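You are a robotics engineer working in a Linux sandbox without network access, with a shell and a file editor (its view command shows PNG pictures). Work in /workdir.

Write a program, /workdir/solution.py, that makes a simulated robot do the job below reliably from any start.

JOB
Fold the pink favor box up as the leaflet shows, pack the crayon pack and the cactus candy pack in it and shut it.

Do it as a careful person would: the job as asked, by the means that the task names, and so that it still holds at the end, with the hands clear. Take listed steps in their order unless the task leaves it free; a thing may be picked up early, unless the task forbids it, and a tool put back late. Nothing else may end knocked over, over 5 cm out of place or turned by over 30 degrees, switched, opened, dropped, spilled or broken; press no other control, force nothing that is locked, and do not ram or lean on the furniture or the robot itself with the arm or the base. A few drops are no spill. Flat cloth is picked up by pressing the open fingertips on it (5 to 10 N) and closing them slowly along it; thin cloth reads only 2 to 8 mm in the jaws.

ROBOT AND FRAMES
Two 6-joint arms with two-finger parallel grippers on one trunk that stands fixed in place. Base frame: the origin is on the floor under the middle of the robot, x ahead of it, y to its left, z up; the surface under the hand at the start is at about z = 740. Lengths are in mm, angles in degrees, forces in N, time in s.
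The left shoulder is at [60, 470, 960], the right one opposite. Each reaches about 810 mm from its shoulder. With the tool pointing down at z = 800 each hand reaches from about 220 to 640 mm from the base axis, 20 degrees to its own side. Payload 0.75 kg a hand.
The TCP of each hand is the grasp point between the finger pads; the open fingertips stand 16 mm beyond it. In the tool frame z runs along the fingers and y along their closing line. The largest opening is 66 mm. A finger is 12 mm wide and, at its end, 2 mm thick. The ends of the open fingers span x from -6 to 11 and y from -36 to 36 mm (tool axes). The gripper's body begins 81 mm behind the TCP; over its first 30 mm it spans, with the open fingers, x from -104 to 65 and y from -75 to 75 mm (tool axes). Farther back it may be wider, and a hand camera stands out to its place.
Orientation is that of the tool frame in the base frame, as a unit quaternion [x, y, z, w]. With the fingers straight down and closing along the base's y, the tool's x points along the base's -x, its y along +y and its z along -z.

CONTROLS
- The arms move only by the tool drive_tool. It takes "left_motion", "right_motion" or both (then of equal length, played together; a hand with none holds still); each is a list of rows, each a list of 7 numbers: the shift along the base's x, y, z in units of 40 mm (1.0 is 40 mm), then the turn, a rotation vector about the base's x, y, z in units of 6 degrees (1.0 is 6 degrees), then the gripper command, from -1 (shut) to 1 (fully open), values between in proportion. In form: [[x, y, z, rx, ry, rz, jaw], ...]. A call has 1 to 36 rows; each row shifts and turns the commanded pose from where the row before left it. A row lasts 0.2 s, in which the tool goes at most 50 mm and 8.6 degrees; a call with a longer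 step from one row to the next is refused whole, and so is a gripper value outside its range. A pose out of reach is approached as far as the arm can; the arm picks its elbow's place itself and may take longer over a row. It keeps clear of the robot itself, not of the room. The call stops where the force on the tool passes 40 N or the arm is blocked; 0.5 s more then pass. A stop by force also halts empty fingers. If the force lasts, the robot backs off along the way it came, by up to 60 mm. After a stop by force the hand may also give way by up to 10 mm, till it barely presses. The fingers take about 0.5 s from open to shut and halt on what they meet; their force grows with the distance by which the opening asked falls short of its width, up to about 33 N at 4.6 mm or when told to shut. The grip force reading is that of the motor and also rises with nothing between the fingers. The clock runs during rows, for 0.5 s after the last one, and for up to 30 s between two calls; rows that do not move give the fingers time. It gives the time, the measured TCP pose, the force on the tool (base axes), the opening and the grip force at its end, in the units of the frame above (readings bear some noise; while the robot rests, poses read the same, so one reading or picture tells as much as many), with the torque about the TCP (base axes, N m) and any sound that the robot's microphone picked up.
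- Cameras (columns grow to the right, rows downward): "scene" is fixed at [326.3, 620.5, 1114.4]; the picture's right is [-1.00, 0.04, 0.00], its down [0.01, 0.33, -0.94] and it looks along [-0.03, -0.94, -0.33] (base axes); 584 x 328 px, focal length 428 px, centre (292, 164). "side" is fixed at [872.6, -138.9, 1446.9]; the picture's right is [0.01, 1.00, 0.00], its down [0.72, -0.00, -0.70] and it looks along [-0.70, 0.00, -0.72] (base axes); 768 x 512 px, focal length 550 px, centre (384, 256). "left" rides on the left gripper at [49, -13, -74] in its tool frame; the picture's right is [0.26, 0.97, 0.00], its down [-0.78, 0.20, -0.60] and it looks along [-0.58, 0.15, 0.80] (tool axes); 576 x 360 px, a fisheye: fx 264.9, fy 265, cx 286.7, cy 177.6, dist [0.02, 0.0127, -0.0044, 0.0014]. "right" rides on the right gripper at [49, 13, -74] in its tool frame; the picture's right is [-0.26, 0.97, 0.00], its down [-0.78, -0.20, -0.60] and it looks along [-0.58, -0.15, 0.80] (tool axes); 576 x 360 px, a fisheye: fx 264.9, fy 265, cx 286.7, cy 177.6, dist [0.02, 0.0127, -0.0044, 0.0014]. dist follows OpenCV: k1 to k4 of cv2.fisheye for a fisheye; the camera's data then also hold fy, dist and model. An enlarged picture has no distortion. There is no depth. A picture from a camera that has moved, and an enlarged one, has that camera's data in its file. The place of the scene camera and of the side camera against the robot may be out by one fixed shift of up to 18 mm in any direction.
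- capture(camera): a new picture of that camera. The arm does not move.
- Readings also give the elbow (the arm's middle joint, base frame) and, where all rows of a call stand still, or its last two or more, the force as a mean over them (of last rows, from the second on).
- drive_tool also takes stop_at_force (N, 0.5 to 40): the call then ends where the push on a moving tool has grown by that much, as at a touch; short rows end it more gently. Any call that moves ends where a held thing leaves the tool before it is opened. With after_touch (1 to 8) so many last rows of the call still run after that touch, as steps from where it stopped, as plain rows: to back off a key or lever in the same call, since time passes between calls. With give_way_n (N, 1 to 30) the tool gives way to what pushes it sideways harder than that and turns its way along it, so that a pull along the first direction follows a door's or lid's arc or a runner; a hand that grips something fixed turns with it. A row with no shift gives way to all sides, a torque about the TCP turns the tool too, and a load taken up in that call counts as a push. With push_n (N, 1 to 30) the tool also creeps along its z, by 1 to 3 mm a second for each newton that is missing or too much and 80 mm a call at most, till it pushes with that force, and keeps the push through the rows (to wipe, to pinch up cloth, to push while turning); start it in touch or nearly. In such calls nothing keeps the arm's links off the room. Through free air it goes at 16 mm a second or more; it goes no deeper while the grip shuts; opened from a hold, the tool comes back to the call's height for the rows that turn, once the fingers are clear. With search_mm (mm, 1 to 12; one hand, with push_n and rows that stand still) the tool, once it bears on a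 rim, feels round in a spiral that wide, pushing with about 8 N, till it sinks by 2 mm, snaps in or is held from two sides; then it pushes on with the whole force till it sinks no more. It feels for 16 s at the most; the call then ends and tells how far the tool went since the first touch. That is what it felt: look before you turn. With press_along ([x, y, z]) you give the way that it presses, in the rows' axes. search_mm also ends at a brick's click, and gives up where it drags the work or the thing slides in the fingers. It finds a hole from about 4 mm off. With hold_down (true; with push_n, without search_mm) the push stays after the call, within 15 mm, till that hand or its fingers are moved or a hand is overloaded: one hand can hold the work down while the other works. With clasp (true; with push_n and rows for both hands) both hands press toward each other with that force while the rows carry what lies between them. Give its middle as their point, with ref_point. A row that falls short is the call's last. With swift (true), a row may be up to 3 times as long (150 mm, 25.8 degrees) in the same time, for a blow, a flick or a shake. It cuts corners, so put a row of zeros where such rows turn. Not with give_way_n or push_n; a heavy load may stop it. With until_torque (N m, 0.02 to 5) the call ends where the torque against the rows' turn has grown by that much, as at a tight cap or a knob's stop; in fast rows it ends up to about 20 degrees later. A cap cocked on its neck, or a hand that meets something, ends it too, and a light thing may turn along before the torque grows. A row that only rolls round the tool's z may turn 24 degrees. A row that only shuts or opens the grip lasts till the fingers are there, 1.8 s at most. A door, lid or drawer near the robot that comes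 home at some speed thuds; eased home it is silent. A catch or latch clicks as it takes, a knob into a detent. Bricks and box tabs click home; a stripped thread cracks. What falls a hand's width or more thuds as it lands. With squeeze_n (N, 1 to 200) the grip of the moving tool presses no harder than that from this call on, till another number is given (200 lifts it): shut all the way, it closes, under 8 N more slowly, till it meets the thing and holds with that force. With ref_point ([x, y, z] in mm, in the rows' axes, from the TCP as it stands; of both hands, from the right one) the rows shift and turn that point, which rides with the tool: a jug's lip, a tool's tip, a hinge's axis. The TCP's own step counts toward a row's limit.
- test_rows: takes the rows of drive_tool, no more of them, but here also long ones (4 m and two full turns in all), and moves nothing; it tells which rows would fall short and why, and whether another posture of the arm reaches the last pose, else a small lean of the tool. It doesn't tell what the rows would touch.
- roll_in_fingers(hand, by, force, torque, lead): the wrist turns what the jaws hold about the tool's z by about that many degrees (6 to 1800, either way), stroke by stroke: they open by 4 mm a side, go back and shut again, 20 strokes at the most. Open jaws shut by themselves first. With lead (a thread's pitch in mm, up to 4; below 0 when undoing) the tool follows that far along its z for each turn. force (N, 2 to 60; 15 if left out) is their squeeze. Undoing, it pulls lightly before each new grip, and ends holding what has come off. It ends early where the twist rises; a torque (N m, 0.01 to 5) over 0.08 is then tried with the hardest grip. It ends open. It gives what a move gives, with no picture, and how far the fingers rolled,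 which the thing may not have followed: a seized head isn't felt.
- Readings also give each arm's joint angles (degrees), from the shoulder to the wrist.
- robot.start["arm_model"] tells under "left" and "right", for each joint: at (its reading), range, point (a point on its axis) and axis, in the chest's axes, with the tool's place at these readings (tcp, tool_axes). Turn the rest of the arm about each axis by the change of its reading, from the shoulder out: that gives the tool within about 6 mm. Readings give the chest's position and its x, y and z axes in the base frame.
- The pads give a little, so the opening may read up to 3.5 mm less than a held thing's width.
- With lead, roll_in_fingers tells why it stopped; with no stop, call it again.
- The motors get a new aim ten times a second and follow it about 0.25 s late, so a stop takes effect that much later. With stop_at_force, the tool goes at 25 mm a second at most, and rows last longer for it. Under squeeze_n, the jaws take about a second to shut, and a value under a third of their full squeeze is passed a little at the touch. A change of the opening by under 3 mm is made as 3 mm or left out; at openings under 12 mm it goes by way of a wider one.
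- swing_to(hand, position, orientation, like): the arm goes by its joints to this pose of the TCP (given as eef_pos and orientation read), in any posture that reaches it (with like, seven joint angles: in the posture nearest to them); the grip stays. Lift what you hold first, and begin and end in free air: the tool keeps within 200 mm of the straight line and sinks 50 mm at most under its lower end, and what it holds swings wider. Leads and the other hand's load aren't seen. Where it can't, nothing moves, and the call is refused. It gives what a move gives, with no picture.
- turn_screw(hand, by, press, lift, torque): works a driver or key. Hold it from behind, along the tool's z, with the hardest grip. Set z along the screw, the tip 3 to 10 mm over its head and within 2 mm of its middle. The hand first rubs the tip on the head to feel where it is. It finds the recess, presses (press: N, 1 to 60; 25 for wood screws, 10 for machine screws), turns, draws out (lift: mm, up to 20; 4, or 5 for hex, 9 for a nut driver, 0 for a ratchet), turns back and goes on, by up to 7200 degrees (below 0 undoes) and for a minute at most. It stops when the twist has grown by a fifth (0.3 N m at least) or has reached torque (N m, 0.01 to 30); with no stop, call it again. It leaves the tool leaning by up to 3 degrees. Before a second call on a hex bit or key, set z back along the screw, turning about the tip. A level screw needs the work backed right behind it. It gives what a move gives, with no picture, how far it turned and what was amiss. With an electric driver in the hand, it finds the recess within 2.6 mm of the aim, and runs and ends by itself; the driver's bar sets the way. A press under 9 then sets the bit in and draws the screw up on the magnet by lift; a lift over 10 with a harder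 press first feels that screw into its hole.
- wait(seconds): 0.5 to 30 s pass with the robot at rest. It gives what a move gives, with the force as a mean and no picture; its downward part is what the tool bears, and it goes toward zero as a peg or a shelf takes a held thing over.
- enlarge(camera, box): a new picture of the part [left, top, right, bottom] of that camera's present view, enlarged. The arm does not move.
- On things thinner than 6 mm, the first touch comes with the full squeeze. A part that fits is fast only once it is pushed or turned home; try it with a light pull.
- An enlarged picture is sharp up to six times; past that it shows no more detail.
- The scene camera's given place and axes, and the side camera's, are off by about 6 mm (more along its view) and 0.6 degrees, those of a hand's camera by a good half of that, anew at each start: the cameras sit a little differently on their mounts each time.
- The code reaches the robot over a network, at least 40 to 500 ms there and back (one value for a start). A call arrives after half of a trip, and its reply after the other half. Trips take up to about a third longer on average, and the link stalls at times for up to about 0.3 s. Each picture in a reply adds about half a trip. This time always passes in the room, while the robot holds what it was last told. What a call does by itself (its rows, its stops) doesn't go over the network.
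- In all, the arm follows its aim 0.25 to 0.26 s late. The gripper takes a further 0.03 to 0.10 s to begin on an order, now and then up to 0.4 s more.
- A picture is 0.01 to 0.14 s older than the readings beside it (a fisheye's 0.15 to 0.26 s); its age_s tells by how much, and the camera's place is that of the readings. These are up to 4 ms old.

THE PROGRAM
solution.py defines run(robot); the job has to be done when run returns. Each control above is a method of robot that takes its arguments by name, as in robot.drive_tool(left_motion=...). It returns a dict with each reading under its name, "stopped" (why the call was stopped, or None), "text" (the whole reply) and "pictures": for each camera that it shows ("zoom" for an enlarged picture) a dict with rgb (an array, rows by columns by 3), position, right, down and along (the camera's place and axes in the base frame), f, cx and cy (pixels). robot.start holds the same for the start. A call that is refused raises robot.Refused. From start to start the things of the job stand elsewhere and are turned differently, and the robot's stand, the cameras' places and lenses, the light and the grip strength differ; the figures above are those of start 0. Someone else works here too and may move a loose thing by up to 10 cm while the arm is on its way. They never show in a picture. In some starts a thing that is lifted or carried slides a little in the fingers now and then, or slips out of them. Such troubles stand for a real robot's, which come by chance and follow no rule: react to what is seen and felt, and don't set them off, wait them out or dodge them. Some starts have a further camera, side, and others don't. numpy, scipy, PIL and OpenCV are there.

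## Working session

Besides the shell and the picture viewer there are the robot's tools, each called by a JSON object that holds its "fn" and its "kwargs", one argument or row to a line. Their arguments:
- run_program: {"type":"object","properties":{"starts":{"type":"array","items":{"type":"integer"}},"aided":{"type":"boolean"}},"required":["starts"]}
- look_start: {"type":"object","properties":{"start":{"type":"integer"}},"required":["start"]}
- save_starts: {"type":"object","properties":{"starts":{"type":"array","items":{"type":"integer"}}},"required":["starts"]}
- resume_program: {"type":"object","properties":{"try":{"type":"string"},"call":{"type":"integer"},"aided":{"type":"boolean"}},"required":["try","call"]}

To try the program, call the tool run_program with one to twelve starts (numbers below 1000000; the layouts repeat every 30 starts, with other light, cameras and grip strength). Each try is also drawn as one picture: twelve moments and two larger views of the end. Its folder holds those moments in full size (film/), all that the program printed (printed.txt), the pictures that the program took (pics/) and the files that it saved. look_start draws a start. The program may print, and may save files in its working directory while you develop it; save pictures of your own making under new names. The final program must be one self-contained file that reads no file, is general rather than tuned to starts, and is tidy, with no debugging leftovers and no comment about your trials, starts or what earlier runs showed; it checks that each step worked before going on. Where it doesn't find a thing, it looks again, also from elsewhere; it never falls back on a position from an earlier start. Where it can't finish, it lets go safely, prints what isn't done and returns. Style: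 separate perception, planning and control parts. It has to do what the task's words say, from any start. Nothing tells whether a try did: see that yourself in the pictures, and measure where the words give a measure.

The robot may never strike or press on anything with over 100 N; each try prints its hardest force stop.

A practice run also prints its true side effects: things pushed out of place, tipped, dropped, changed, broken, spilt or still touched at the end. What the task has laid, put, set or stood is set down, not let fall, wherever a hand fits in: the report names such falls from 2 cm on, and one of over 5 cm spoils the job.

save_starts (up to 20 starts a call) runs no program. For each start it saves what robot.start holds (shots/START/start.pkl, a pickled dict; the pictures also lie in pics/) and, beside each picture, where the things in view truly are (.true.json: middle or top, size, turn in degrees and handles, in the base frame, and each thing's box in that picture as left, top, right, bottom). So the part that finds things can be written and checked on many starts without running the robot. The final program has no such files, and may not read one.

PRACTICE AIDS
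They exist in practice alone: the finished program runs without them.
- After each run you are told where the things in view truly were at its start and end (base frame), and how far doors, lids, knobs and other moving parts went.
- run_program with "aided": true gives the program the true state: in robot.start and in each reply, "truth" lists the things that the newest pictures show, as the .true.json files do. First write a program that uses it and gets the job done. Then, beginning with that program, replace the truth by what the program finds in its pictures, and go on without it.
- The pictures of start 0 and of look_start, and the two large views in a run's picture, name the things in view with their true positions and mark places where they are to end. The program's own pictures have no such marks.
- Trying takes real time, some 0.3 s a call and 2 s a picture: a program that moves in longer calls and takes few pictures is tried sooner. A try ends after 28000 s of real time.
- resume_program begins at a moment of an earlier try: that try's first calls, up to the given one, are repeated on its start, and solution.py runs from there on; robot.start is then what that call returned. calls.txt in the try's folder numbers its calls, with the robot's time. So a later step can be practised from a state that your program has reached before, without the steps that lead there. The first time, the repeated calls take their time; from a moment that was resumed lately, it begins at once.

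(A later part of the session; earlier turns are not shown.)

{"fn": "run_program", "kwargs": {
  "starts": [47,48,60,61,62,63,64,65,66,67,68,69],
  "aided": true
}}

```text
start 47: the program ran to its end; ended at 703 s after 387 calls; force stops 0; side effects: none; picture: runs/068_start47/film.png
truly, at the start (base frame, mm): pink favor box middle [339.0, -15.0, 741.0], turned -123.0 degrees; crayon pack middle [413.0, 227.0, 749.0], turned 138.0 degrees; pink favor box inside top [343.0, -18.0, 743.0], turned -123.0 degrees; cactus candy pack middle [372.0, -355.0, 750.0], turned -174.0 degrees; pink favor box left wall top middle [419.0, 108.0, 741.0], turned to 0.0 degrees (shut 90.0, open 0.0); pink favor box left inner wall middle [435.0, 133.0, 741.0], turned to 0.0 degrees (shut 90.0, open 0.0); pink favor box left outer wall middle [402.0, 82.0, 741.0], turned to -0.0 degrees (shut 90.0, open 0.0); pink favor box left front ear middle [329.0, 122.0, 741.0], turned to -0.0 degrees (shut 90.0, open 0.0); pink favor box left back ear middle [468.0, 32.0, 741.0], turned to 0.0 degrees (shut 90.0, open 0.0); pink favor box front wall middle [269.0, 30.0, 741.0], turned to 0.0 degrees (shut 90.0, open 0.0); pink favor box back wall middle [410.0, -61.0, 741.0], turned to -0.0 degrees (shut 90.0, open 0.0); pink favor box left lid wing middle [533.0, -25.0, 741.0], turned to 0.0 degrees (shut 90.0, open 0.0); pink favor box right back ear middle [349.0, -152.0, 741.0], turned to 0.0 degrees (shut 90.0, open 0.0); pink favor box right wall top middle [260.0, -139.0, 741.0], turned to 0.0 degrees (shut 90.0, open 0.0); pink favor box right outer wall middle [276.0, -113.0, 741.0], turned to -0.0 degrees (shut 90.0, open 0.0); pink favor box right inner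 wall middle [243.0, -164.0, 741.0], turned to 0.0 degrees (shut 90.0, open 0.0)
truly, at the end (base frame, mm): pink favor box middle [367.0, -8.0, 741.0], turned -90.0 degrees; crayon pack middle [372.0, 24.0, 752.0], turned 179.0 degrees; pink favor box inside top [371.0, -8.0, 743.0], turned -90.0 degrees; cactus candy pack middle [369.0, -39.0, 753.0], turned -180.0 degrees; pink favor box right wall top middle [367.0, -93.0, 796.0], turned to 92.8 degrees (shut 90.0, open 0.0); pink favor box left wall top middle [367.0, 77.0, 796.0], turned to 91.8 degrees (shut 90.0, open 0.0); pink favor box right outer wall middle [367.0, -96.0, 769.0], turned to 89.5 degrees (shut 90.0, open 0.0); pink favor box left outer wall middle [367.0, 81.0, 769.0], turned to 89.5 degrees (shut 90.0, open 0.0); pink favor box right front ear middle [335.0, -93.0, 768.0], turned to 89.5 degrees (shut 90.0, open 0.0); pink favor box right inner wall middle [367.0, -89.0, 769.0], turned to 86.4 degrees (shut 90.0, open 0.0); pink favor box left front ear middle [335.0, 77.0, 768.0], turned to 89.5 degrees (shut 90.0, open 0.0); pink favor box left inner wall middle [367.0, 73.0, 769.0], turned to 87.5 degrees (shut 90.0, open 0.0); pink favor box right lid wing middle [367.0, -80.0, 775.0], turned to 103.3 degrees (shut 90.0, open 0.0); pink favor box right back ear middle [399.0, -93.0, 767.0], turned to 89.5 degrees (shut 90.0, open 0.0); pink favor box left lid wing middle [367.0, 64.0, 775.0], turned to 103.3 degrees (shut 90.0, open 0.0); pink favor box left back ear middle [398.0, 77.0, 767.0], turned to 89.5 degrees (shut 90.0, open 0.0)
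truly, parts that move: pink favor box left wall top turns from 90 (shut) to 0 (open) degrees: 0 at the start, 0 to 98 on the way, 91.8 at the end; pink favor box left inner wall turns from 90 (shut) to 0 (open) degrees: 0 at the start, 0 to 110.3 on the way, 87.5 at the end; pink favor box left outer wall turns from 90 (shut) to 0 (open) degrees: -0 at the start, -0 to 90.5 on the way, 89.5 at the end; pink favor box left front ear turns from 90 (shut) to 0 (open) degrees: -0 at the start, -27.9 to 172 on the way, 89.5 at the end; pink favor box left back ear turns from 90 (shut) to 0 (open) degrees: 0 at the start, 0 to 172 on the way, 89.5 at the end; pink favor box front wall turns from 90 (shut) to 0 (open) degrees: 0 at the start, 0 to 146.7 on the way, 89.3 at the end; pink favor box back wall turns from 90 (shut) to 0 (open) degrees: -0 at the start, -0 to 97.2 on the way, 91.2 at the end; pink favor box left lid wing turns from 90 (shut) to 0 (open) degrees: 0 at the start, 0 to 172 on the way, 103.3 at the end

start 48: the program ran to its end; ended at 657 s after 407 calls; force stops 0; side effects: none; picture: runs/068_start48/film.png
truly, at the start (base frame, mm): pink favor box middle [353.0, -13.0, 741.0], turned -83.0 degrees; crayon pack middle [387.0, 340.0, 749.0], turned -47.0 degrees; pink favor box inside top [357.0, -13.0, 743.0], turned -83.0 degrees; cactus candy pack middle [365.0, -291.0, 750.0], turned -142.0 degrees; pink favor box right wall top middle [373.0, -159.0, 741.0], turned to 0.0 degrees (shut 90.0, open 0.0); pink favor box right inner wall middle [377.0, -189.0, 741.0], turned to 0.0 degrees (shut 90.0, open 0.0); pink favor box right outer wall middle [369.0, -128.0, 741.0], turned to -0.0 degrees (shut 90.0,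 open 0.0); pink favor box right back ear middle [450.0, -111.0, 741.0], turned to 0.0 degrees (shut 90.0, open 0.0); pink favor box right front ear middle [286.0, -133.0, 741.0], turned to -0.0 degrees (shut 90.0, open 0.0); pink favor box left wall top middle [334.0, 132.0, 741.0], turned to 0.0 degrees (shut 90.0, open 0.0); pink favor box left outer wall middle [338.0, 102.0, 741.0], turned to -0.0 degrees (shut 90.0, open 0.0); pink favor box left inner wall middle [330.0, 163.0, 741.0], turned to 0.0 degrees (shut 90.0, open 0.0); pink favor box left front ear middle [257.0, 85.0, 741.0], turned to -0.0 degrees (shut 90.0, open 0.0); pink favor box left back ear middle [421.0, 106.0, 741.0], turned to 0.0 degrees (shut 90.0, open 0.0); pink favor box right lid wing middle [532.0, -87.0, 741.0], turned to 0.0 degrees (shut 90.0, open 0.0); pink favor box back wall middle [437.0, -2.0, 741.0], turned to -0.0 degrees (shut 90.0, open 0.0)
truly, at the end (base frame, mm): pink favor box middle [380.0, -2.0, 741.0], turned -88.0 degrees; crayon pack middle [376.0, 33.0, 752.0], turned 2.0 degrees; pink favor box inside top [384.0, -1.0, 743.0], turned -88.0 degrees; cactus candy pack middle [383.0, -28.0, 753.0], turned -178.0 degrees; pink favor box right wall top middle [383.0, -87.0, 796.0], turned to 93.4 degrees (shut 90.0, open 0.0); pink favor box left wall top middle [378.0, 84.0, 796.0], turned to 92.4 degrees (shut 90.0, open 0.0); pink favor box right outer wall middle [383.0, -90.0, 769.0], turned to 89.5 degrees (shut 90.0, open 0.0); pink favor box right front ear middle [351.0, -88.0, 768.0], turned to 89.5 degrees (shut 90.0, open 0.0); pink favor box left outer wall middle [378.0, 87.0, 769.0], turned to 89.5 degrees (shut 90.0, open 0.0); pink favor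 box right inner wall middle [383.0, -83.0, 769.0], turned to 85.8 degrees (shut 90.0, open 0.0); pink favor box right lid wing middle [383.0, -74.0, 775.0], turned to 103.3 degrees (shut 90.0, open 0.0); pink favor box right back ear middle [414.0, -86.0, 767.0], turned to 89.5 degrees (shut 90.0, open 0.0); pink favor box left inner wall middle [378.0, 80.0, 769.0], turned to 86.9 degrees (shut 90.0, open 0.0); pink favor box left front ear middle [346.0, 83.0, 768.0], turned to 89.5 degrees (shut 90.0, open 0.0); pink favor box left back ear middle [409.0, 84.0, 767.0], turned to 89.5 degrees (shut 90.0, open 0.0); pink favor box left lid wing middle [378.0, 71.0, 775.0], turned to 103.3 degrees (shut 90.0, open 0.0)
truly, parts that move: pink favor box right wall top turns from 90 (shut) to 0 (open) degrees: 0 at the start, 0 to 98.6 on the way, 93.4 at the end; pink favor box right inner wall turns from 90 (shut) to 0 (open) degrees: 0 at the start, 0 to 110.5 on the way, 85.8 at the end; pink favor box right outer wall turns from 90 (shut) to 0 (open) degrees: -0 at the start, -0 to 90.9 on the way, 89.5 at the end; pink favor box right back ear turns from 90 (shut) to 0 (open) degrees: 0 at the start, 0 to 172 on the way, 89.5 at the end; pink favor box right front ear turns from 90 (shut) to 0 (open) degrees: -0 at the start, -31.5 to 172 on the way, 89.5 at the end; pink favor box left wall top turns from 90 (shut) to 0 (open) degrees: 0 at the start, 0 to 98.1 on the way, 92.4 at the end; pink favor box left outer wall turns from 90 (shut) to 0 (open) degrees: -0 at the start, -0 to 90.5 on the way, 89.5 at the end; pink favor box left inner wall turns from 90 (shut) to 0 (open) degrees: 0 at the start, 0 to 110 on the way, 86.9 at the end

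start 60: the program ran to its end; ended at 655 s after 399 calls; force stops 0; side effects: none; picture: runs/068_start60/film.png
truly, at the start (base frame, mm): pink favor box middle [247.0, -71.0, 741.0], turned -92.0 degrees; crayon pack middle [419.0, 97.0, 749.0], turned 40.0 degrees; pink favor box inside top [251.0, -72.0, 743.0], turned -92.0 degrees; cactus candy pack middle [391.0, -376.0, 750.0], turned -105.0 degrees; pink favor box right lid wing middle [411.0, -174.0, 741.0], turned to 0.0 degrees (shut 90.0, open 0.0); pink favor box left back ear middle [333.0, 36.0, 741.0], turned to 0.0 degrees (shut 90.0, open 0.0); pink favor box right back ear middle [326.0, -184.0, 741.0], turned to 0.0 degrees (shut 90.0, open 0.0); pink favor box left lid wing middle [417.0, 20.0, 741.0], turned to 0.0 degrees (shut 90.0, open 0.0); pink favor box back wall middle [331.0, -74.0, 741.0], turned to -0.0 degrees (shut 90.0, open 0.0); pink favor box left outer wall middle [250.0, 45.0, 741.0], turned to -0.0 degrees (shut 90.0, open 0.0); pink favor box right inner wall middle [241.0, -248.0, 741.0], turned to 0.0 degrees (shut 90.0, open 0.0); pink favor box left wall top middle [251.0, 75.0, 741.0], turned to 0.0 degrees (shut 90.0, open 0.0); pink favor box lid middle [413.0, -77.0, 741.0], turned to -0.0 degrees (shut 90.0, open 0.0); pink favor box right wall top middle [242.0, -218.0, 741.0], turned to 0.0 degrees (shut 90.0, open 0.0); pink favor box left inner wall middle [252.0, 106.0, 741.0], turned to 0.0 degrees (shut 90.0, open 0.0); pink favor box right outer wall middle [243.0, -187.0, 741.0], turned to -0.0 degrees (shut 90.0, open 0.0)
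truly, at the end (base frame, mm): pink favor box middle [377.0, -5.0, 741.0], turned -85.0 degrees; crayon pack middle [376.0, 28.0, 752.0], turned 4.0 degrees; pink favor box inside top [381.0, -5.0, 743.0], turned -85.0 degrees; cactus candy pack middle [377.0, -36.0, 753.0], turned 5.0 degrees; pink favor box right wall top middle [385.0, -90.0, 796.0], turned to 93.5 degrees (shut 90.0, open 0.0); pink favor box left wall top middle [369.0, 80.0, 796.0], turned to 91.7 degrees (shut 90.0, open 0.0); pink favor box right outer wall middle [385.0, -93.0, 769.0], turned to 89.5 degrees (shut 90.0, open 0.0); pink favor box left outer wall middle [369.0, 83.0, 769.0], turned to 89.5 degrees (shut 90.0, open 0.0); pink favor box right front ear middle [353.0, -93.0, 768.0], turned to 89.5 degrees (shut 90.0, open 0.0); pink favor box right inner wall middle [385.0, -86.0, 769.0], turned to 85.7 degrees (shut 90.0, open 0.0); pink favor box left inner wall middle [370.0, 76.0, 769.0], turned to 87.6 degrees (shut 90.0, open 0.0); pink favor box left back ear middle [400.0, 83.0, 767.0], turned to 89.5 degrees (shut 90.0, open 0.0); pink favor box right lid wing middle [384.0, -77.0, 775.0], turned to 103.3 degrees (shut 90.0, open 0.0); pink favor box left front ear middle [337.0, 77.0, 768.0], turned to 89.5 degrees (shut 90.0, open 0.0); pink favor box left lid wing middle [371.0, 67.0, 775.0], turned to 103.3 degrees (shut 90.0, open 0.0); pink favor box right back ear middle [416.0, -87.0, 767.0], turned to 89.5 degrees (shut 90.0, open 0.0)
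truly, parts that move: pink favor box right lid wing turns from 90 (shut) to 0 (open) degrees: 0 at the start, 0 to 172 on the way, 103.3 at the end; pink favor box left back ear turns from 90 (shut) to 0 (open) degrees: 0 at the start, 0 to 172 on the way, 89.5 at the end; pink favor box right back ear turns from 90 (shut) to 0 (open) degrees: 0 at the start, 0 to 172 on the way, 89.5 at the end; pink favor box left lid wing turns from 90 (shut) to 0 (open) degrees: 0 at the start, 0 to 172 on the way, 103.3 at the end; pink favor box back wall turns from 90 (shut) to 0 (open) degrees: -0 at the start, -0 to 96 on the way, 91.3 at the end; pink favor box left outer wall turns from 90 (shut) to 0 (open) degrees: -0 at the start, -0 to 90.5 on the way, 89.5 at the end; pink favor box right inner wall turns from 90 (shut) to 0 (open) degrees: 0 at the start, 0 to 110.7 on the way, 85.7 at the end; pink favor box left wall top turns from 90 (shut) to 0 (open) degrees: 0 at the start, 0 to 98.1 on the way, 91.7 at the end

start 61: the program ran to its end; ended at 714 s after 397 calls; force stops 0; side effects: none; picture: runs/068_start61/film.png
truly, at the start (base frame, mm): pink favor box middle [344.0, 13.0, 741.0], turned -87.0 degrees; crayon pack middle [562.0, 202.0, 749.0], turned 3.0 degrees; pink favor box inside top [348.0, 13.0, 743.0], turned -87.0 degrees; cactus candy pack middle [380.0, -244.0, 750.0], turned 105.0 degrees; pink favor box left inner wall middle [336.0, 190.0, 741.0], turned to 0.0 degrees (shut 90.0, open 0.0); pink favor box left wall top middle [337.0, 159.0, 741.0], turned to 0.0 degrees (shut 90.0, open 0.0); pink favor box left outer wall middle [339.0, 128.0, 741.0], turned to -0.0 degrees (shut 90.0, open 0.0); pink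 favor box left back ear middle [422.0, 126.0, 741.0], turned to 0.0 degrees (shut 90.0, open 0.0); pink favor box left front ear middle [256.0, 118.0, 741.0], turned to -0.0 degrees (shut 90.0, open 0.0); pink favor box left lid wing middle [507.0, 117.0, 741.0], turned to 0.0 degrees (shut 90.0, open 0.0); pink favor box right inner wall middle [352.0, -164.0, 741.0], turned to 0.0 degrees (shut 90.0, open 0.0); pink favor box right wall top middle [351.0, -134.0, 741.0], turned to 0.0 degrees (shut 90.0, open 0.0); pink favor box right outer wall middle [349.0, -103.0, 741.0], turned to -0.0 degrees (shut 90.0, open 0.0); pink favor box back wall middle [428.0, 16.0, 741.0], turned to -0.0 degrees (shut 90.0, open 0.0); pink favor box right back ear middle [432.0, -93.0, 741.0], turned to 0.0 degrees (shut 90.0, open 0.0); pink favor box right front ear middle [267.0, -101.0, 741.0], turned to -0.0 degrees (shut 90.0, open 0.0)
truly, at the end (base frame, mm): pink favor box middle [375.0, -10.0, 741.0], turned -89.0 degrees; crayon pack middle [373.0, 24.0, 752.0], turned 1.0 degrees; pink favor box inside top [379.0, -9.0, 743.0], turned -89.0 degrees; cactus candy pack middle [379.0, -37.0, 753.0], turned -179.0 degrees; pink favor box right wall top middle [377.0, -95.0, 796.0], turned to 93.6 degrees (shut 90.0, open 0.0); pink favor box left wall top middle [373.0, 76.0, 796.0], turned to 92.3 degrees (shut 90.0, open 0.0); pink favor box right outer wall middle [377.0, -98.0, 769.0], turned to 89.5 degrees (shut 90.0, open 0.0); pink favor box right front ear middle [345.0, -95.0, 768.0], turned to 89.5 degrees (shut 90.0, open 0.0); pink favor box right inner wall middle [377.0, -91.0, 769.0], turned to 85.6 degrees (shut 90.0, open 0.0); pink favor box left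 outer wall middle [373.0, 79.0, 769.0], turned to 89.5 degrees (shut 90.0, open 0.0); pink favor box right lid wing middle [377.0, -82.0, 775.0], turned to 103.3 degrees (shut 90.0, open 0.0); pink favor box right back ear middle [408.0, -94.0, 767.0], turned to 89.5 degrees (shut 90.0, open 0.0); pink favor box left inner wall middle [373.0, 72.0, 769.0], turned to 87.0 degrees (shut 90.0, open 0.0); pink favor box left front ear middle [341.0, 75.0, 768.0], turned to 89.5 degrees (shut 90.0, open 0.0); pink favor box left back ear middle [404.0, 76.0, 767.0], turned to 89.5 degrees (shut 90.0, open 0.0); pink favor box left lid wing middle [374.0, 63.0, 775.0], turned to 103.3 degrees (shut 90.0, open 0.0)
truly, parts that move: pink favor box left inner wall turns from 90 (shut) to 0 (open) degrees: 0 at the start, 0 to 109.4 on the way, 87 at the end; pink favor box left wall top turns from 90 (shut) to 0 (open) degrees: 0 at the start, 0 to 98.2 on the way, 92.3 at the end; pink favor box left outer wall turns from 90 (shut) to 0 (open) degrees: -0 at the start, -0 to 90.5 on the way, 89.5 at the end; pink favor box left back ear turns from 90 (shut) to 0 (open) degrees: 0 at the start, 0 to 172 on the way, 89.5 at the end; pink favor box left front ear turns from 90 (shut) to 0 (open) degrees: -0 at the start, -47.2 to 172 on the way, 89.5 at the end; pink favor box left lid wing turns from 90 (shut) to 0 (open) degrees: 0 at the start, 0 to 172 on the way, 103.3 at the end; pink favor box right inner wall turns from 90 (shut) to 0 (open) degrees: 0 at the start, 0 to 110.8 on the way, 85.6 at the end; pink favor box right wall top turns from 90 (shut) to 0 (open) degrees: 0 at the start, 0 to 98.6 on the way, 93.6 at the end

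start 62: the program ran to its end; ended at 721 s after 392 calls; force stops 0; side effects: none; picture: runs/068_start62/film.png
truly, at the start (base frame, mm): pink favor box middle [374.0, -34.0, 741.0], turned -56.0 degrees; crayon pack middle [342.0, 319.0, 749.0], turned 99.0 degrees; pink favor box inside top [377.0, -32.0, 743.0], turned -56.0 degrees; cactus candy pack middle [313.0, -283.0, 750.0], turned 107.0 degrees; pink favor box left wall top middle [292.0, 88.0, 741.0], turned to 0.0 degrees (shut 90.0, open 0.0); pink favor box left inner wall middle [275.0, 113.0, 741.0], turned to 0.0 degrees (shut 90.0, open 0.0); pink favor box left back ear middle [382.0, 103.0, 741.0], turned to 0.0 degrees (shut 90.0, open 0.0); pink favor box left outer wall middle [310.0, 62.0, 741.0], turned to -0.0 degrees (shut 90.0, open 0.0); pink favor box right front ear middle [367.0, -171.0, 741.0], turned to -0.0 degrees (shut 90.0, open 0.0); pink favor box front wall middle [305.0, -81.0, 741.0], turned to 0.0 degrees (shut 90.0, open 0.0); pink favor box left lid wing middle [459.0, 140.0, 741.0], turned to 0.0 degrees (shut 90.0, open 0.0); pink favor box left front ear middle [244.0, 11.0, 741.0], turned to -0.0 degrees (shut 90.0, open 0.0); pink favor box right outer wall middle [439.0, -131.0, 741.0], turned to -0.0 degrees (shut 90.0, open 0.0); pink favor box right wall top middle [456.0, -156.0, 741.0], turned to 0.0 degrees (shut 90.0, open 0.0); pink favor box back wall middle [444.0, 13.0, 741.0], turned to -0.0 degrees (shut 90.0, open 0.0); pink favor box right inner wall middle [473.0, -181.0, 741.0], turned to 0.0 degrees (shut 90.0, open 0.0)
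truly, at the end (base frame, mm): pink favor box middle [381.0, 3.0, 741.0], turned -90.0 degrees; crayon pack middle [383.0, 33.0, 752.0], turned -1.0 degrees; pink favor box inside top [385.0, 3.0, 743.0], turned -90.0 degrees; cactus candy pack middle [382.0, -29.0, 753.0], turned 180.0 degrees; pink favor box left wall top middle [381.0, 88.0, 796.0], turned to 92.4 degrees (shut 90.0, open 0.0); pink favor box right wall top middle [380.0, -82.0, 796.0], turned to 93.6 degrees (shut 90.0, open 0.0); pink favor box left outer wall middle [381.0, 91.0, 769.0], turned to 89.5 degrees (shut 90.0, open 0.0); pink favor box right outer wall middle [380.0, -86.0, 769.0], turned to 89.5 degrees (shut 90.0, open 0.0); pink favor box left front ear middle [349.0, 88.0, 768.0], turned to 89.5 degrees (shut 90.0, open 0.0); pink favor box right front ear middle [348.0, -82.0, 768.0], turned to 89.5 degrees (shut 90.0, open 0.0); pink favor box left inner wall middle [381.0, 84.0, 769.0], turned to 86.9 degrees (shut 90.0, open 0.0); pink favor box right inner wall middle [380.0, -79.0, 769.0], turned to 85.7 degrees (shut 90.0, open 0.0); pink favor box left lid wing middle [381.0, 75.0, 775.0], turned to 103.3 degrees (shut 90.0, open 0.0); pink favor box right back ear middle [411.0, -82.0, 767.0], turned to 89.5 degrees (shut 90.0, open 0.0); pink favor box right lid wing middle [380.0, -70.0, 775.0], turned to 103.3 degrees (shut 90.0, open 0.0); pink favor box left back ear middle [412.0, 88.0, 767.0], turned to 89.5 degrees (shut 90.0, open 0.0)
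truly, parts that move: pink favor box left wall top turns from 90 (shut) to 0 (open) degrees: 0 at the start, 0 to 98 on the way, 92.4 at the end; pink favor box left inner wall turns from 90 (shut) to 0 (open) degrees: 0 at the start, 0 to 109.7 on the way, 86.9 at the end; pink favor box left back ear turns from 90 (shut) to 0 (open) degrees: 0 at the start, 0 to 172 on the way, 89.5 at the end; pink favor box left outer wall turns from 90 (shut) to 0 (open) degrees: -0 at the start, -0 to 90.5 on the way, 89.5 at the end; pink favor box right front ear turns from 90 (shut) to 0 (open) degrees: -0 at the start, -22.6 to 172 on the way, 89.5 at the end; pink favor box front wall turns from 90 (shut) to 0 (open) degrees: 0 at the start, 0 to 144.4 on the way, 89.2 at the end; pink favor box left lid wing turns from 90 (shut) to 0 (open) degrees: 0 at the start, 0 to 172 on the way, 103.3 at the end; pink favor box left front ear turns from 90 (shut) to 0 (open) degrees: -0 at the start, -22.6 to 172 on the way, 89.5 at the end

start 63: the program ran to its end; ended at 621 s after 403 calls; force stops 0; side effects: none; picture: runs/068_start63/film.png
truly, at the start (base frame, mm): pink favor box middle [248.0, -17.0, 741.0], turned -118.0 degrees; crayon pack middle [398.0, 281.0, 749.0], turned -63.0 degrees; pink favor box inside top [252.0, -19.0, 743.0], turned -118.0 degrees; cactus candy pack middle [372.0, -267.0, 750.0], turned -132.0 degrees; pink favor box right lid wing middle [350.0, -182.0, 741.0], turned to 0.0 degrees (shut 90.0, open 0.0); pink favor box left wall top middle [317.0, 113.0, 741.0], turned to 0.0 degrees (shut 90.0, open 0.0); pink favor box left outer wall middle [303.0, 85.0, 741.0], turned to -0.0 degrees (shut 90.0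, open 0.0); pink favor box left inner wall middle [331.0, 139.0, 741.0], turned to 0.0 degrees (shut 90.0, open 0.0); pink favor box left back ear middle [373.0, 41.0, 741.0], turned to 0.0 degrees (shut 90.0, open 0.0); pink favor box lid middle [395.0, -95.0, 741.0], turned to -0.0 degrees (shut 90.0, open 0.0); pink favor box right back ear middle [270.0, -153.0, 741.0], turned to 0.0 degrees (shut 90.0, open 0.0); pink favor box tuck flap middle [465.0, -132.0, 741.0], turned to -0.0 degrees (shut 90.0, open 0.0); pink favor box left front ear middle [227.0, 119.0, 741.0], turned to -0.0 degrees (shut 90.0, open 0.0); pink favor box back wall middle [322.0, -57.0, 741.0], turned to -0.0 degrees (shut 90.0, open 0.0); pink favor box left lid wing middle [442.0, -10.0, 741.0], turned to 0.0 degrees (shut 90.0, open 0.0); pink favor box front wall middle [174.0, 22.0, 741.0], turned to 0.0 degrees (shut 90.0, open 0.0)
truly, at the end (base frame, mm): pink favor box middle [379.0, -1.0, 741.0], turned -88.0 degrees; crayon pack middle [376.0, 33.0, 752.0], turned 1.0 degrees; pink favor box inside top [383.0, -1.0, 743.0], turned -88.0 degrees; cactus candy pack middle [380.0, -30.0, 753.0], turned -179.0 degrees; pink favor box right wall top middle [381.0, -86.0, 796.0], turned to 93.5 degrees (shut 90.0, open 0.0); pink favor box left wall top middle [376.0, 84.0, 796.0], turned to 92.0 degrees (shut 90.0, open 0.0); pink favor box right outer wall middle [382.0, -89.0, 769.0], turned to 89.5 degrees (shut 90.0, open 0.0); pink favor box left outer wall middle [376.0, 88.0, 769.0], turned to 89.5 degrees (shut 90.0, open 0.0); pink favor box right inner wall middle [381.0, -82.0, 769.0], turned to 85.7 degrees (shut 90.0, open 0.0); pink favor box right lid wing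 middle [381.0, -73.0, 775.0], turned to 103.3 degrees (shut 90.0, open 0.0); pink favor box left front ear middle [344.0, 83.0, 768.0], turned to 89.5 degrees (shut 90.0, open 0.0); pink favor box right back ear middle [413.0, -85.0, 767.0], turned to 89.5 degrees (shut 90.0, open 0.0); pink favor box left inner wall middle [376.0, 80.0, 769.0], turned to 87.2 degrees (shut 90.0, open 0.0); pink favor box left back ear middle [407.0, 85.0, 767.0], turned to 89.5 degrees (shut 90.0, open 0.0); pink favor box left lid wing middle [376.0, 71.0, 775.0], turned to 103.3 degrees (shut 90.0, open 0.0); pink favor box lid middle [379.0, -1.0, 794.0], turned to 91.2 degrees (shut 90.0, open 0.0)
truly, parts that move: pink favor box right lid wing turns from 90 (shut) to 0 (open) degrees: 0 at the start, 0 to 172 on the way, 103.3 at the end; pink favor box left wall top turns from 90 (shut) to 0 (open) degrees: 0 at the start, 0 to 97.9 on the way, 92 at the end; pink favor box left outer wall turns from 90 (shut) to 0 (open) degrees: -0 at the start, -0 to 90.5 on the way, 89.5 at the end; pink favor box left inner wall turns from 90 (shut) to 0 (open) degrees: 0 at the start, 0 to 110.6 on the way, 87.2 at the end; pink favor box left back ear turns from 90 (shut) to 0 (open) degrees: 0 at the start, 0 to 172 on the way, 89.5 at the end; pink favor box lid turns from 90 (shut) to 0 (open) degrees: -0 at the start, -2.9 to 91.2 on the way, 91.2 at the end; pink favor box right back ear turns from 90 (shut) to 0 (open) degrees: 0 at the start, 0 to 172 on the way, 89.5 at the end; pink favor box tuck flap turns from 90 (shut) to 0 (open) degrees: -0 at the start, -0 to 116.5 on the way, 88.3 at the end

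start 64: the program ran to its end; ended at 619 s after 404 calls; force stops 0; side effects: none; picture: runs/068_start64/film.png
truly, at the start (base frame, mm): pink favor box middle [334.0, -37.0, 741.0], turned -116.0 degrees; crayon pack middle [536.0, 320.0, 749.0], turned -110.0 degrees; pink favor box inside top [337.0, -38.0, 743.0], turned -116.0 degrees; cactus candy pack middle [477.0, -335.0, 750.0], turned 61.0 degrees; pink favor box right back ear middle [361.0, -171.0, 741.0], turned to 0.0 degrees (shut 90.0, open 0.0); pink favor box right lid wing middle [443.0, -197.0, 741.0], turned to 0.0 degrees (shut 90.0, open 0.0); pink favor box back wall middle [409.0, -73.0, 741.0], turned to -0.0 degrees (shut 90.0, open 0.0); pink favor box lid middle [484.0, -109.0, 741.0], turned to -0.0 degrees (shut 90.0, open 0.0); pink favor box right outer wall middle [283.0, -141.0, 741.0], turned to -0.0 degrees (shut 90.0, open 0.0); pink favor box right wall top middle [270.0, -169.0, 741.0], turned to 0.0 degrees (shut 90.0, open 0.0); pink favor box right inner wall middle [257.0, -196.0, 741.0], turned to 0.0 degrees (shut 90.0, open 0.0); pink favor box left front ear middle [306.0, 98.0, 741.0], turned to -0.0 degrees (shut 90.0, open 0.0); pink favor box left outer wall middle [384.0, 68.0, 741.0], turned to -0.0 degrees (shut 90.0, open 0.0); pink favor box left wall top middle [397.0, 96.0, 741.0], turned to 0.0 degrees (shut 90.0, open 0.0); pink favor box tuck flap middle [555.0, -143.0, 741.0], turned to -0.0 degrees (shut 90.0, open 0.0); pink favor box left inner wall middle [410.0, 123.0, 741.0], turned to 0.0 degrees (shut 90.0, open 0.0)
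truly, at the end (base frame, mm): pink favor box middle [383.0, -10.0, 741.0], turned -88.0 degrees; crayon pack middle [381.0, 23.0, 752.0], turned -179.0 degrees; pink favor box inside top [387.0, -10.0, 743.0], turned -88.0 degrees; cactus candy pack middle [383.0, -38.0, 753.0], turned 1.0 degrees; pink favor box right wall top middle [386.0, -95.0, 796.0], turned to 93.5 degrees (shut 90.0, open 0.0); pink favor box left wall top middle [380.0, 75.0, 796.0], turned to 91.9 degrees (shut 90.0, open 0.0); pink favor box right outer wall middle [386.0, -98.0, 769.0], turned to 89.5 degrees (shut 90.0, open 0.0); pink favor box right front ear middle [354.0, -96.0, 768.0], turned to 89.5 degrees (shut 90.0, open 0.0); pink favor box right inner wall middle [386.0, -91.0, 769.0], turned to 85.7 degrees (shut 90.0, open 0.0); pink favor box left outer wall middle [380.0, 79.0, 769.0], turned to 89.5 degrees (shut 90.0, open 0.0); pink favor box right lid wing middle [385.0, -82.0, 775.0], turned to 103.3 degrees (shut 90.0, open 0.0); pink favor box right back ear middle [417.0, -94.0, 767.0], turned to 89.5 degrees (shut 90.0, open 0.0); pink favor box left inner wall middle [380.0, 72.0, 769.0], turned to 87.4 degrees (shut 90.0, open 0.0); pink favor box left front ear middle [348.0, 74.0, 768.0], turned to 89.5 degrees (shut 90.0, open 0.0); pink favor box left back ear middle [411.0, 76.0, 767.0], turned to 89.5 degrees (shut 90.0, open 0.0); pink favor box left lid wing middle [380.0, 63.0, 775.0], turned to 103.3 degrees (shut 90.0, open 0.0)
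truly, parts that move: pink favor box right back ear turns from 90 (shut) to 0 (open) degrees: 0 at the start, 0 to 172 on the way, 89.5 at the end; pink favor box right lid wing turns from 90 (shut) to 0 (open) degrees: 0 at the start, 0 to 172 on the way, 103.3 at the end; pink favor box back wall turns from 90 (shut) to 0 (open) degrees: -0 at the start, -0 to 94.6 on the way, 91.2 at the end; pink favor box lid turns from 90 (shut) to 0 (open) degrees: -0 at the start, -3.1 to 91.2 on the way, 91.2 at the end; pink favor box right outer wall turns from 90 (shut) to 0 (open) degrees: -0 at the start, -0 to 90.8 on the way, 89.5 at the end; pink favor box right wall top turns from 90 (shut) to 0 (open) degrees: 0 at the start, 0 to 98.5 on the way, 93.5 at the end; pink favor box right inner wall turns from 90 (shut) to 0 (open) degrees: 0 at the start, 0 to 112 on the way, 85.7 at the end; pink favor box left front ear turns from 90 (shut) to 0 (open) degrees: -0 at the start, -16.4 to 172 on the way, 89.5 at the end

start 65: the program ran to its end; ended at 421 s after 225 calls; force stops 0; side effects: none; picture: runs/068_start65/film.png
truly, at the start (base frame, mm): pink favor box middle [315.0, -23.0, 741.0], turned -70.0 degrees; crayon pack middle [329.0, 336.0, 749.0], turned 74.0 degrees; pink favor box inside top [319.0, -21.0, 743.0], turned -70.0 degrees; cactus candy pack middle [297.0, -321.0, 750.0], turned 70.0 degrees; pink favor box right inner wall middle [376.0, -189.0, 741.0], turned to 0.0 degrees (shut 90.0, open 0.0); pink favor box right wall top middle [366.0, -161.0, 741.0], turned to 0.0 degrees (shut 90.0, open 0.0); pink favor box right outer wall middle [355.0, -132.0, 741.0], turned to -0.0 degrees (shut 90.0, open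 0.0); pink favor box right back ear middle [430.0, -97.0, 741.0], turned to 0.0 degrees (shut 90.0, open 0.0); pink favor box right front ear middle [275.0, -154.0, 741.0], turned to -0.0 degrees (shut 90.0, open 0.0); pink favor box right lid wing middle [506.0, -56.0, 741.0], turned to 0.0 degrees (shut 90.0, open 0.0); pink favor box left back ear middle [355.0, 109.0, 741.0], turned to 0.0 degrees (shut 90.0, open 0.0); pink favor box left wall top middle [265.0, 115.0, 741.0], turned to 0.0 degrees (shut 90.0, open 0.0); pink favor box left outer wall middle [275.0, 86.0, 741.0], turned to -0.0 degrees (shut 90.0, open 0.0); pink favor box left inner wall middle [254.0, 144.0, 741.0], turned to 0.0 degrees (shut 90.0, open 0.0); pink favor box left lid wing middle [439.0, 126.0, 741.0], turned to 0.0 degrees (shut 90.0, open 0.0); pink favor box back wall middle [394.0, 6.0, 741.0], turned to -0.0 degrees (shut 90.0, open 0.0)
truly, at the end (base frame, mm): pink favor box middle [315.0, -23.0, 741.0], turned -70.0 degrees; crayon pack middle [501.0, 388.0, 749.0], turned 29.0 degrees; pink favor box inside top [319.0, -21.0, 743.0], turned -70.0 degrees; cactus candy pack middle [297.0, -321.0, 750.0], turned 70.0 degrees; pink favor box left back ear middle [355.0, 109.0, 741.0], turned to 0.0 degrees (shut 90.0, open 0.0); pink favor box left inner wall middle [254.0, 144.0, 741.0], turned to 0.0 degrees (shut 90.0, open 0.0); pink favor box left wall top middle [265.0, 115.0, 741.0], turned to 0.0 degrees (shut 90.0, open 0.0); pink favor box left outer wall middle [275.0, 86.0, 741.0], turned to -0.0 degrees (shut 90.0, open 0.0); pink favor box right inner wall middle [376.0, -189.0, 741.0], turned to 0.0 degrees (shut 90.0, open 0.0); pink favor box left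 lid wing middle [439.0, 126.0, 741.0], turned to 0.0 degrees (shut 90.0, open 0.0); pink favor box right front ear middle [275.0, -154.0, 741.0], turned to -0.0 degrees (shut 90.0, open 0.0); pink favor box right wall top middle [366.0, -161.0, 741.0], turned to 0.0 degrees (shut 90.0, open 0.0); pink favor box right outer wall middle [355.0, -132.0, 741.0], turned to -0.0 degrees (shut 90.0, open 0.0); pink favor box left front ear middle [200.0, 52.0, 741.0], turned to -0.0 degrees (shut 90.0, open 0.0); pink favor box back wall middle [394.0, 6.0, 741.0], turned to -0.0 degrees (shut 90.0, open 0.0); pink favor box lid middle [471.0, 35.0, 741.0], turned to -0.0 degrees (shut 90.0, open 0.0)
truly, parts that move: pink favor box right inner wall turns from 90 (shut) to 0 (open) degrees: 0 at the start, 0 to 0 on the way, 0 at the end; pink favor box right wall top turns from 90 (shut) to 0 (open) degrees: 0 at the start, 0 to 0 on the way, 0 at the end; pink favor box right outer wall turns from 90 (shut) to 0 (open) degrees: -0 at the start, -0 to -0 on the way, -0 at the end; pink favor box right back ear turns from 90 (shut) to 0 (open) degrees: 0 at the start, 0 to 0 on the way, 0 at the end; pink favor box right front ear turns from 90 (shut) to 0 (open) degrees: -0 at the start, -0 to -0 on the way, -0 at the end; pink favor box right lid wing turns from 90 (shut) to 0 (open) degrees: 0 at the start, 0 to 0 on the way, 0 at the end; pink favor box left back ear turns from 90 (shut) to 0 (open) degrees: 0 at the start, 0 to 0 on the way, 0 at the end; pink favor box left wall top turns from 90 (shut) to 0 (open) degrees: 0 at the start, 0 to 0 on the way, 0 at the end
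1 make_room the candy pack could not be made out
1 make_room the candy pack could not be made out
1 make_room the candy pack could not be made out
1 make_room the candy pack could not be made out
1 make_room the candy pack could not be made out

start 66: the program ran to its end; ended at 639 s after 398 calls; force stops 0; side effects: none; picture: runs/068_start66/film.png
truly, at the start (base frame, mm): pink favor box middle [281.0, -145.0, 741.0], turned -76.0 degrees; crayon pack middle [309.0, 192.0, 749.0], turned 128.0 degrees; pink favor box inside top [285.0, -144.0, 743.0], turned -76.0 degrees; cactus candy pack middle [394.0, -356.0, 750.0], turned -167.0 degrees; pink favor box right inner wall middle [323.0, -317.0, 741.0], turned to 0.0 degrees (shut 90.0, open 0.0); pink favor box right wall top middle [316.0, -288.0, 741.0], turned to 0.0 degrees (shut 90.0, open 0.0); pink favor box left wall top middle [246.0, -2.0, 741.0], turned to 0.0 degrees (shut 90.0, open 0.0); pink favor box left back ear middle [335.0, -19.0, 741.0], turned to 0.0 degrees (shut 90.0, open 0.0); pink favor box left outer wall middle [254.0, -32.0, 741.0], turned to -0.0 degrees (shut 90.0, open 0.0); pink favor box left inner wall middle [239.0, 27.0, 741.0], turned to 0.0 degrees (shut 90.0, open 0.0); pink favor box right outer wall middle [309.0, -258.0, 741.0], turned to -0.0 degrees (shut 90.0, open 0.0); pink favor box right back ear middle [388.0, -232.0, 741.0], turned to 0.0 degrees (shut 90.0, open 0.0); pink favor box left lid wing middle [421.0, -11.0, 741.0], turned to 0.0 degrees (shut 90.0, open 0.0); pink favor box left front ear middle [175.0, -58.0, 741.0], turned to -0.0 degrees (shut 90.0, open 0.0); pink favor box back wall middle [363.0, -125.0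, 741.0], turned to -0.0 degrees (shut 90.0, open 0.0); pink favor box right front ear middle [227.0, -271.0, 741.0], turned to -0.0 degrees (shut 90.0, open 0.0)
truly, at the end (base frame, mm): pink favor box middle [379.0, -1.0, 741.0], turned -88.0 degrees; crayon pack middle [380.0, 34.0, 752.0], turned -178.0 degrees; pink favor box inside top [383.0, -1.0, 743.0], turned -88.0 degrees; cactus candy pack middle [379.0, -29.0, 753.0], turned 1.0 degrees; pink favor box right wall top middle [382.0, -87.0, 796.0], turned to 93.6 degrees (shut 90.0, open 0.0); pink favor box left wall top middle [377.0, 84.0, 796.0], turned to 91.9 degrees (shut 90.0, open 0.0); pink favor box right outer wall middle [382.0, -90.0, 769.0], turned to 89.5 degrees (shut 90.0, open 0.0); pink favor box right front ear middle [350.0, -87.0, 768.0], turned to 89.5 degrees (shut 90.0, open 0.0); pink favor box right inner wall middle [382.0, -83.0, 769.0], turned to 85.6 degrees (shut 90.0, open 0.0); pink favor box left outer wall middle [377.0, 87.0, 769.0], turned to 89.5 degrees (shut 90.0, open 0.0); pink favor box right lid wing middle [381.0, -74.0, 775.0], turned to 103.3 degrees (shut 90.0, open 0.0); pink favor box right back ear middle [413.0, -86.0, 767.0], turned to 89.5 degrees (shut 90.0, open 0.0); pink favor box left inner wall middle [377.0, 80.0, 769.0], turned to 87.3 degrees (shut 90.0, open 0.0); pink favor box left front ear middle [345.0, 83.0, 768.0], turned to 89.5 degrees (shut 90.0, open 0.0); pink favor box left back ear middle [408.0, 85.0, 767.0], turned to 89.5 degrees (shut 90.0, open 0.0); pink favor box left lid wing middle [377.0, 71.0, 775.0], turned to 103.3 degrees (shut 90.0, open 0.0)
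truly, parts that move: pink favor box right inner wall turns from 90 (shut) to 0 (open) degrees: 0 at the start, 0 to 111.3 on the way, 85.6 at the end; pink favor box right wall top turns from 90 (shut) to 0 (open) degrees: 0 at the start, 0 to 98.6 on the way, 93.6 at the end; pink favor box left wall top turns from 90 (shut) to 0 (open) degrees: 0 at the start, 0 to 98.1 on the way, 91.9 at the end; pink favor box left back ear turns from 90 (shut) to 0 (open) degrees: 0 at the start, 0 to 172 on the way, 89.5 at the end; pink favor box left outer wall turns from 90 (shut) to 0 (open) degrees: -0 at the start, -0 to 90.5 on the way, 89.5 at the end; pink favor box left inner wall turns from 90 (shut) to 0 (open) degrees: 0 at the start, 0 to 105.8 on the way, 87.3 at the end; pink favor box right outer wall turns from 90 (shut) to 0 (open) degrees: -0 at the start, -0 to 90.7 on the way, 89.5 at the end; pink favor box right back ear turns from 90 (shut) to 0 (open) degrees: 0 at the start, 0 to 172 on the way, 89.5 at the end

start 67: the program ran to its end; ended at 656 s after 382 calls; force stops 0; side effects: none; picture: runs/068_start67/film.png
truly, at the start (base frame, mm): pink favor box middle [261.0, -60.0, 741.0], turned -64.0 degrees; crayon pack middle [303.0, 301.0, 749.0], turned 75.0 degrees; pink favor box inside top [264.0, -59.0, 743.0], turned -64.0 degrees; cactus candy pack middle [294.0, -336.0, 750.0], turned 73.0 degrees; pink favor box right inner wall middle [338.0, -220.0, 741.0], turned to 0.0 degrees (shut 90.0, open 0.0); pink favor box right wall top middle [325.0, -193.0, 741.0], turned to 0.0 degrees (shut 90.0, open 0.0); pink favor box right outer wall middle [311.0, -165.0, 741.0], turned to -0.0 degrees (shut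 90.0, open 0.0); pink favor box right back ear middle [383.0, -123.0, 741.0], turned to 0.0 degrees (shut 90.0, open 0.0); pink favor box right front ear middle [234.0, -195.0, 741.0], turned to -0.0 degrees (shut 90.0, open 0.0); pink favor box right lid wing middle [454.0, -75.0, 741.0], turned to 0.0 degrees (shut 90.0, open 0.0); pink favor box back wall middle [336.0, -24.0, 741.0], turned to -0.0 degrees (shut 90.0, open 0.0); pink favor box left lid wing middle [369.0, 100.0, 741.0], turned to 0.0 degrees (shut 90.0, open 0.0); pink favor box left back ear middle [287.0, 74.0, 741.0], turned to 0.0 degrees (shut 90.0, open 0.0); pink favor box lid middle [411.0, 12.0, 741.0], turned to -0.0 degrees (shut 90.0, open 0.0); pink favor box front wall middle [185.0, -97.0, 741.0], turned to 0.0 degrees (shut 90.0, open 0.0); pink favor box tuck flap middle [481.0, 46.0, 741.0], turned to -0.0 degrees (shut 90.0, open 0.0)
truly, at the end (base frame, mm): pink favor box middle [376.0, 0.0, 741.0], turned -92.0 degrees; crayon pack middle [380.0, 30.0, 752.0], turned -2.0 degrees; pink favor box inside top [380.0, 0.0, 743.0], turned -92.0 degrees; cactus candy pack middle [377.0, -32.0, 753.0], turned -2.0 degrees; pink favor box left wall top middle [379.0, 85.0, 796.0], turned to 92.3 degrees (shut 90.0, open 0.0); pink favor box right wall top middle [373.0, -85.0, 796.0], turned to 93.4 degrees (shut 90.0, open 0.0); pink favor box left outer wall middle [379.0, 88.0, 769.0], turned to 89.5 degrees (shut 90.0, open 0.0); pink favor box right outer wall middle [373.0, -89.0, 769.0], turned to 89.5 degrees (shut 90.0, open 0.0); pink favor box left inner wall middle [379.0, 81.0, 769.0], turned to 86.9 degrees (shut 90.0, open 0.0); pink favor box right inner wall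 middle [373.0, -82.0, 769.0], turned to 85.9 degrees (shut 90.0, open 0.0); pink favor box right front ear middle [341.0, -84.0, 768.0], turned to 89.5 degrees (shut 90.0, open 0.0); pink favor box left lid wing middle [378.0, 72.0, 775.0], turned to 103.3 degrees (shut 90.0, open 0.0); pink favor box right lid wing middle [374.0, -73.0, 775.0], turned to 103.3 degrees (shut 90.0, open 0.0); pink favor box left back ear middle [410.0, 84.0, 767.0], turned to 89.5 degrees (shut 90.0, open 0.0); pink favor box lid middle [376.0, 0.0, 794.0], turned to 91.2 degrees (shut 90.0, open 0.0); pink favor box tuck flap middle [322.0, 1.0, 768.0], turned to 88.3 degrees (shut 90.0, open 0.0)
truly, parts that move: pink favor box right inner wall turns from 90 (shut) to 0 (open) degrees: 0 at the start, 0 to 110 on the way, 85.9 at the end; pink favor box right wall top turns from 90 (shut) to 0 (open) degrees: 0 at the start, 0 to 98.5 on the way, 93.4 at the end; pink favor box right outer wall turns from 90 (shut) to 0 (open) degrees: -0 at the start, -0 to 90.7 on the way, 89.5 at the end; pink favor box right back ear turns from 90 (shut) to 0 (open) degrees: 0 at the start, 0 to 172 on the way, 89.5 at the end; pink favor box right front ear turns from 90 (shut) to 0 (open) degrees: -0 at the start, -35.6 to 172 on the way, 89.5 at the end; pink favor box right lid wing turns from 90 (shut) to 0 (open) degrees: 0 at the start, 0 to 172 on the way, 103.3 at the end; pink favor box back wall turns from 90 (shut) to 0 (open) degrees: -0 at the start, -0 to 95.2 on the way, 91.3 at the end; pink favor box left lid wing turns from 90 (shut) to 0 (open) degrees: 0 at the start, 0 to 172 on the way, 103.3 at the end

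start 68: the program ran to its end; ended at 781 s after 388 calls; force stops 0; side effects: none; picture: runs/068_start68/film.png
truly, at the start (base frame, mm): pink favor box middle [369.0, 68.0, 741.0], turned -102.0 degrees; crayon pack middle [511.0, 283.0, 749.0], turned 101.0 degrees; pink favor box inside top [373.0, 67.0, 743.0], turned -102.0 degrees; cactus candy pack middle [537.0, -167.0, 750.0], turned 69.0 degrees; pink favor box left wall top middle [399.0, 212.0, 741.0], turned to 0.0 degrees (shut 90.0, open 0.0); pink favor box left inner wall middle [405.0, 242.0, 741.0], turned to 0.0 degrees (shut 90.0, open 0.0); pink favor box left outer wall middle [392.0, 182.0, 741.0], turned to -0.0 degrees (shut 90.0, open 0.0); pink favor box left front ear middle [310.0, 193.0, 741.0], turned to -0.0 degrees (shut 90.0, open 0.0); pink favor box left back ear middle [472.0, 159.0, 741.0], turned to 0.0 degrees (shut 90.0, open 0.0); pink favor box front wall middle [287.0, 85.0, 741.0], turned to 0.0 degrees (shut 90.0, open 0.0); pink favor box back wall middle [451.0, 51.0, 741.0], turned to -0.0 degrees (shut 90.0, open 0.0); pink favor box left lid wing middle [553.0, 129.0, 741.0], turned to 0.0 degrees (shut 90.0, open 0.0); pink favor box lid middle [532.0, 34.0, 741.0], turned to -0.0 degrees (shut 90.0, open 0.0); pink favor box right front ear middle [265.0, -22.0, 741.0], turned to -0.0 degrees (shut 90.0, open 0.0); pink favor box right wall top middle [339.0, -76.0, 741.0], turned to 0.0 degrees (shut 90.0, open 0.0); pink favor box right inner wall middle [333.0, -105.0, 741.0], turned to 0.0 degrees (shut 90.0, open 0.0)
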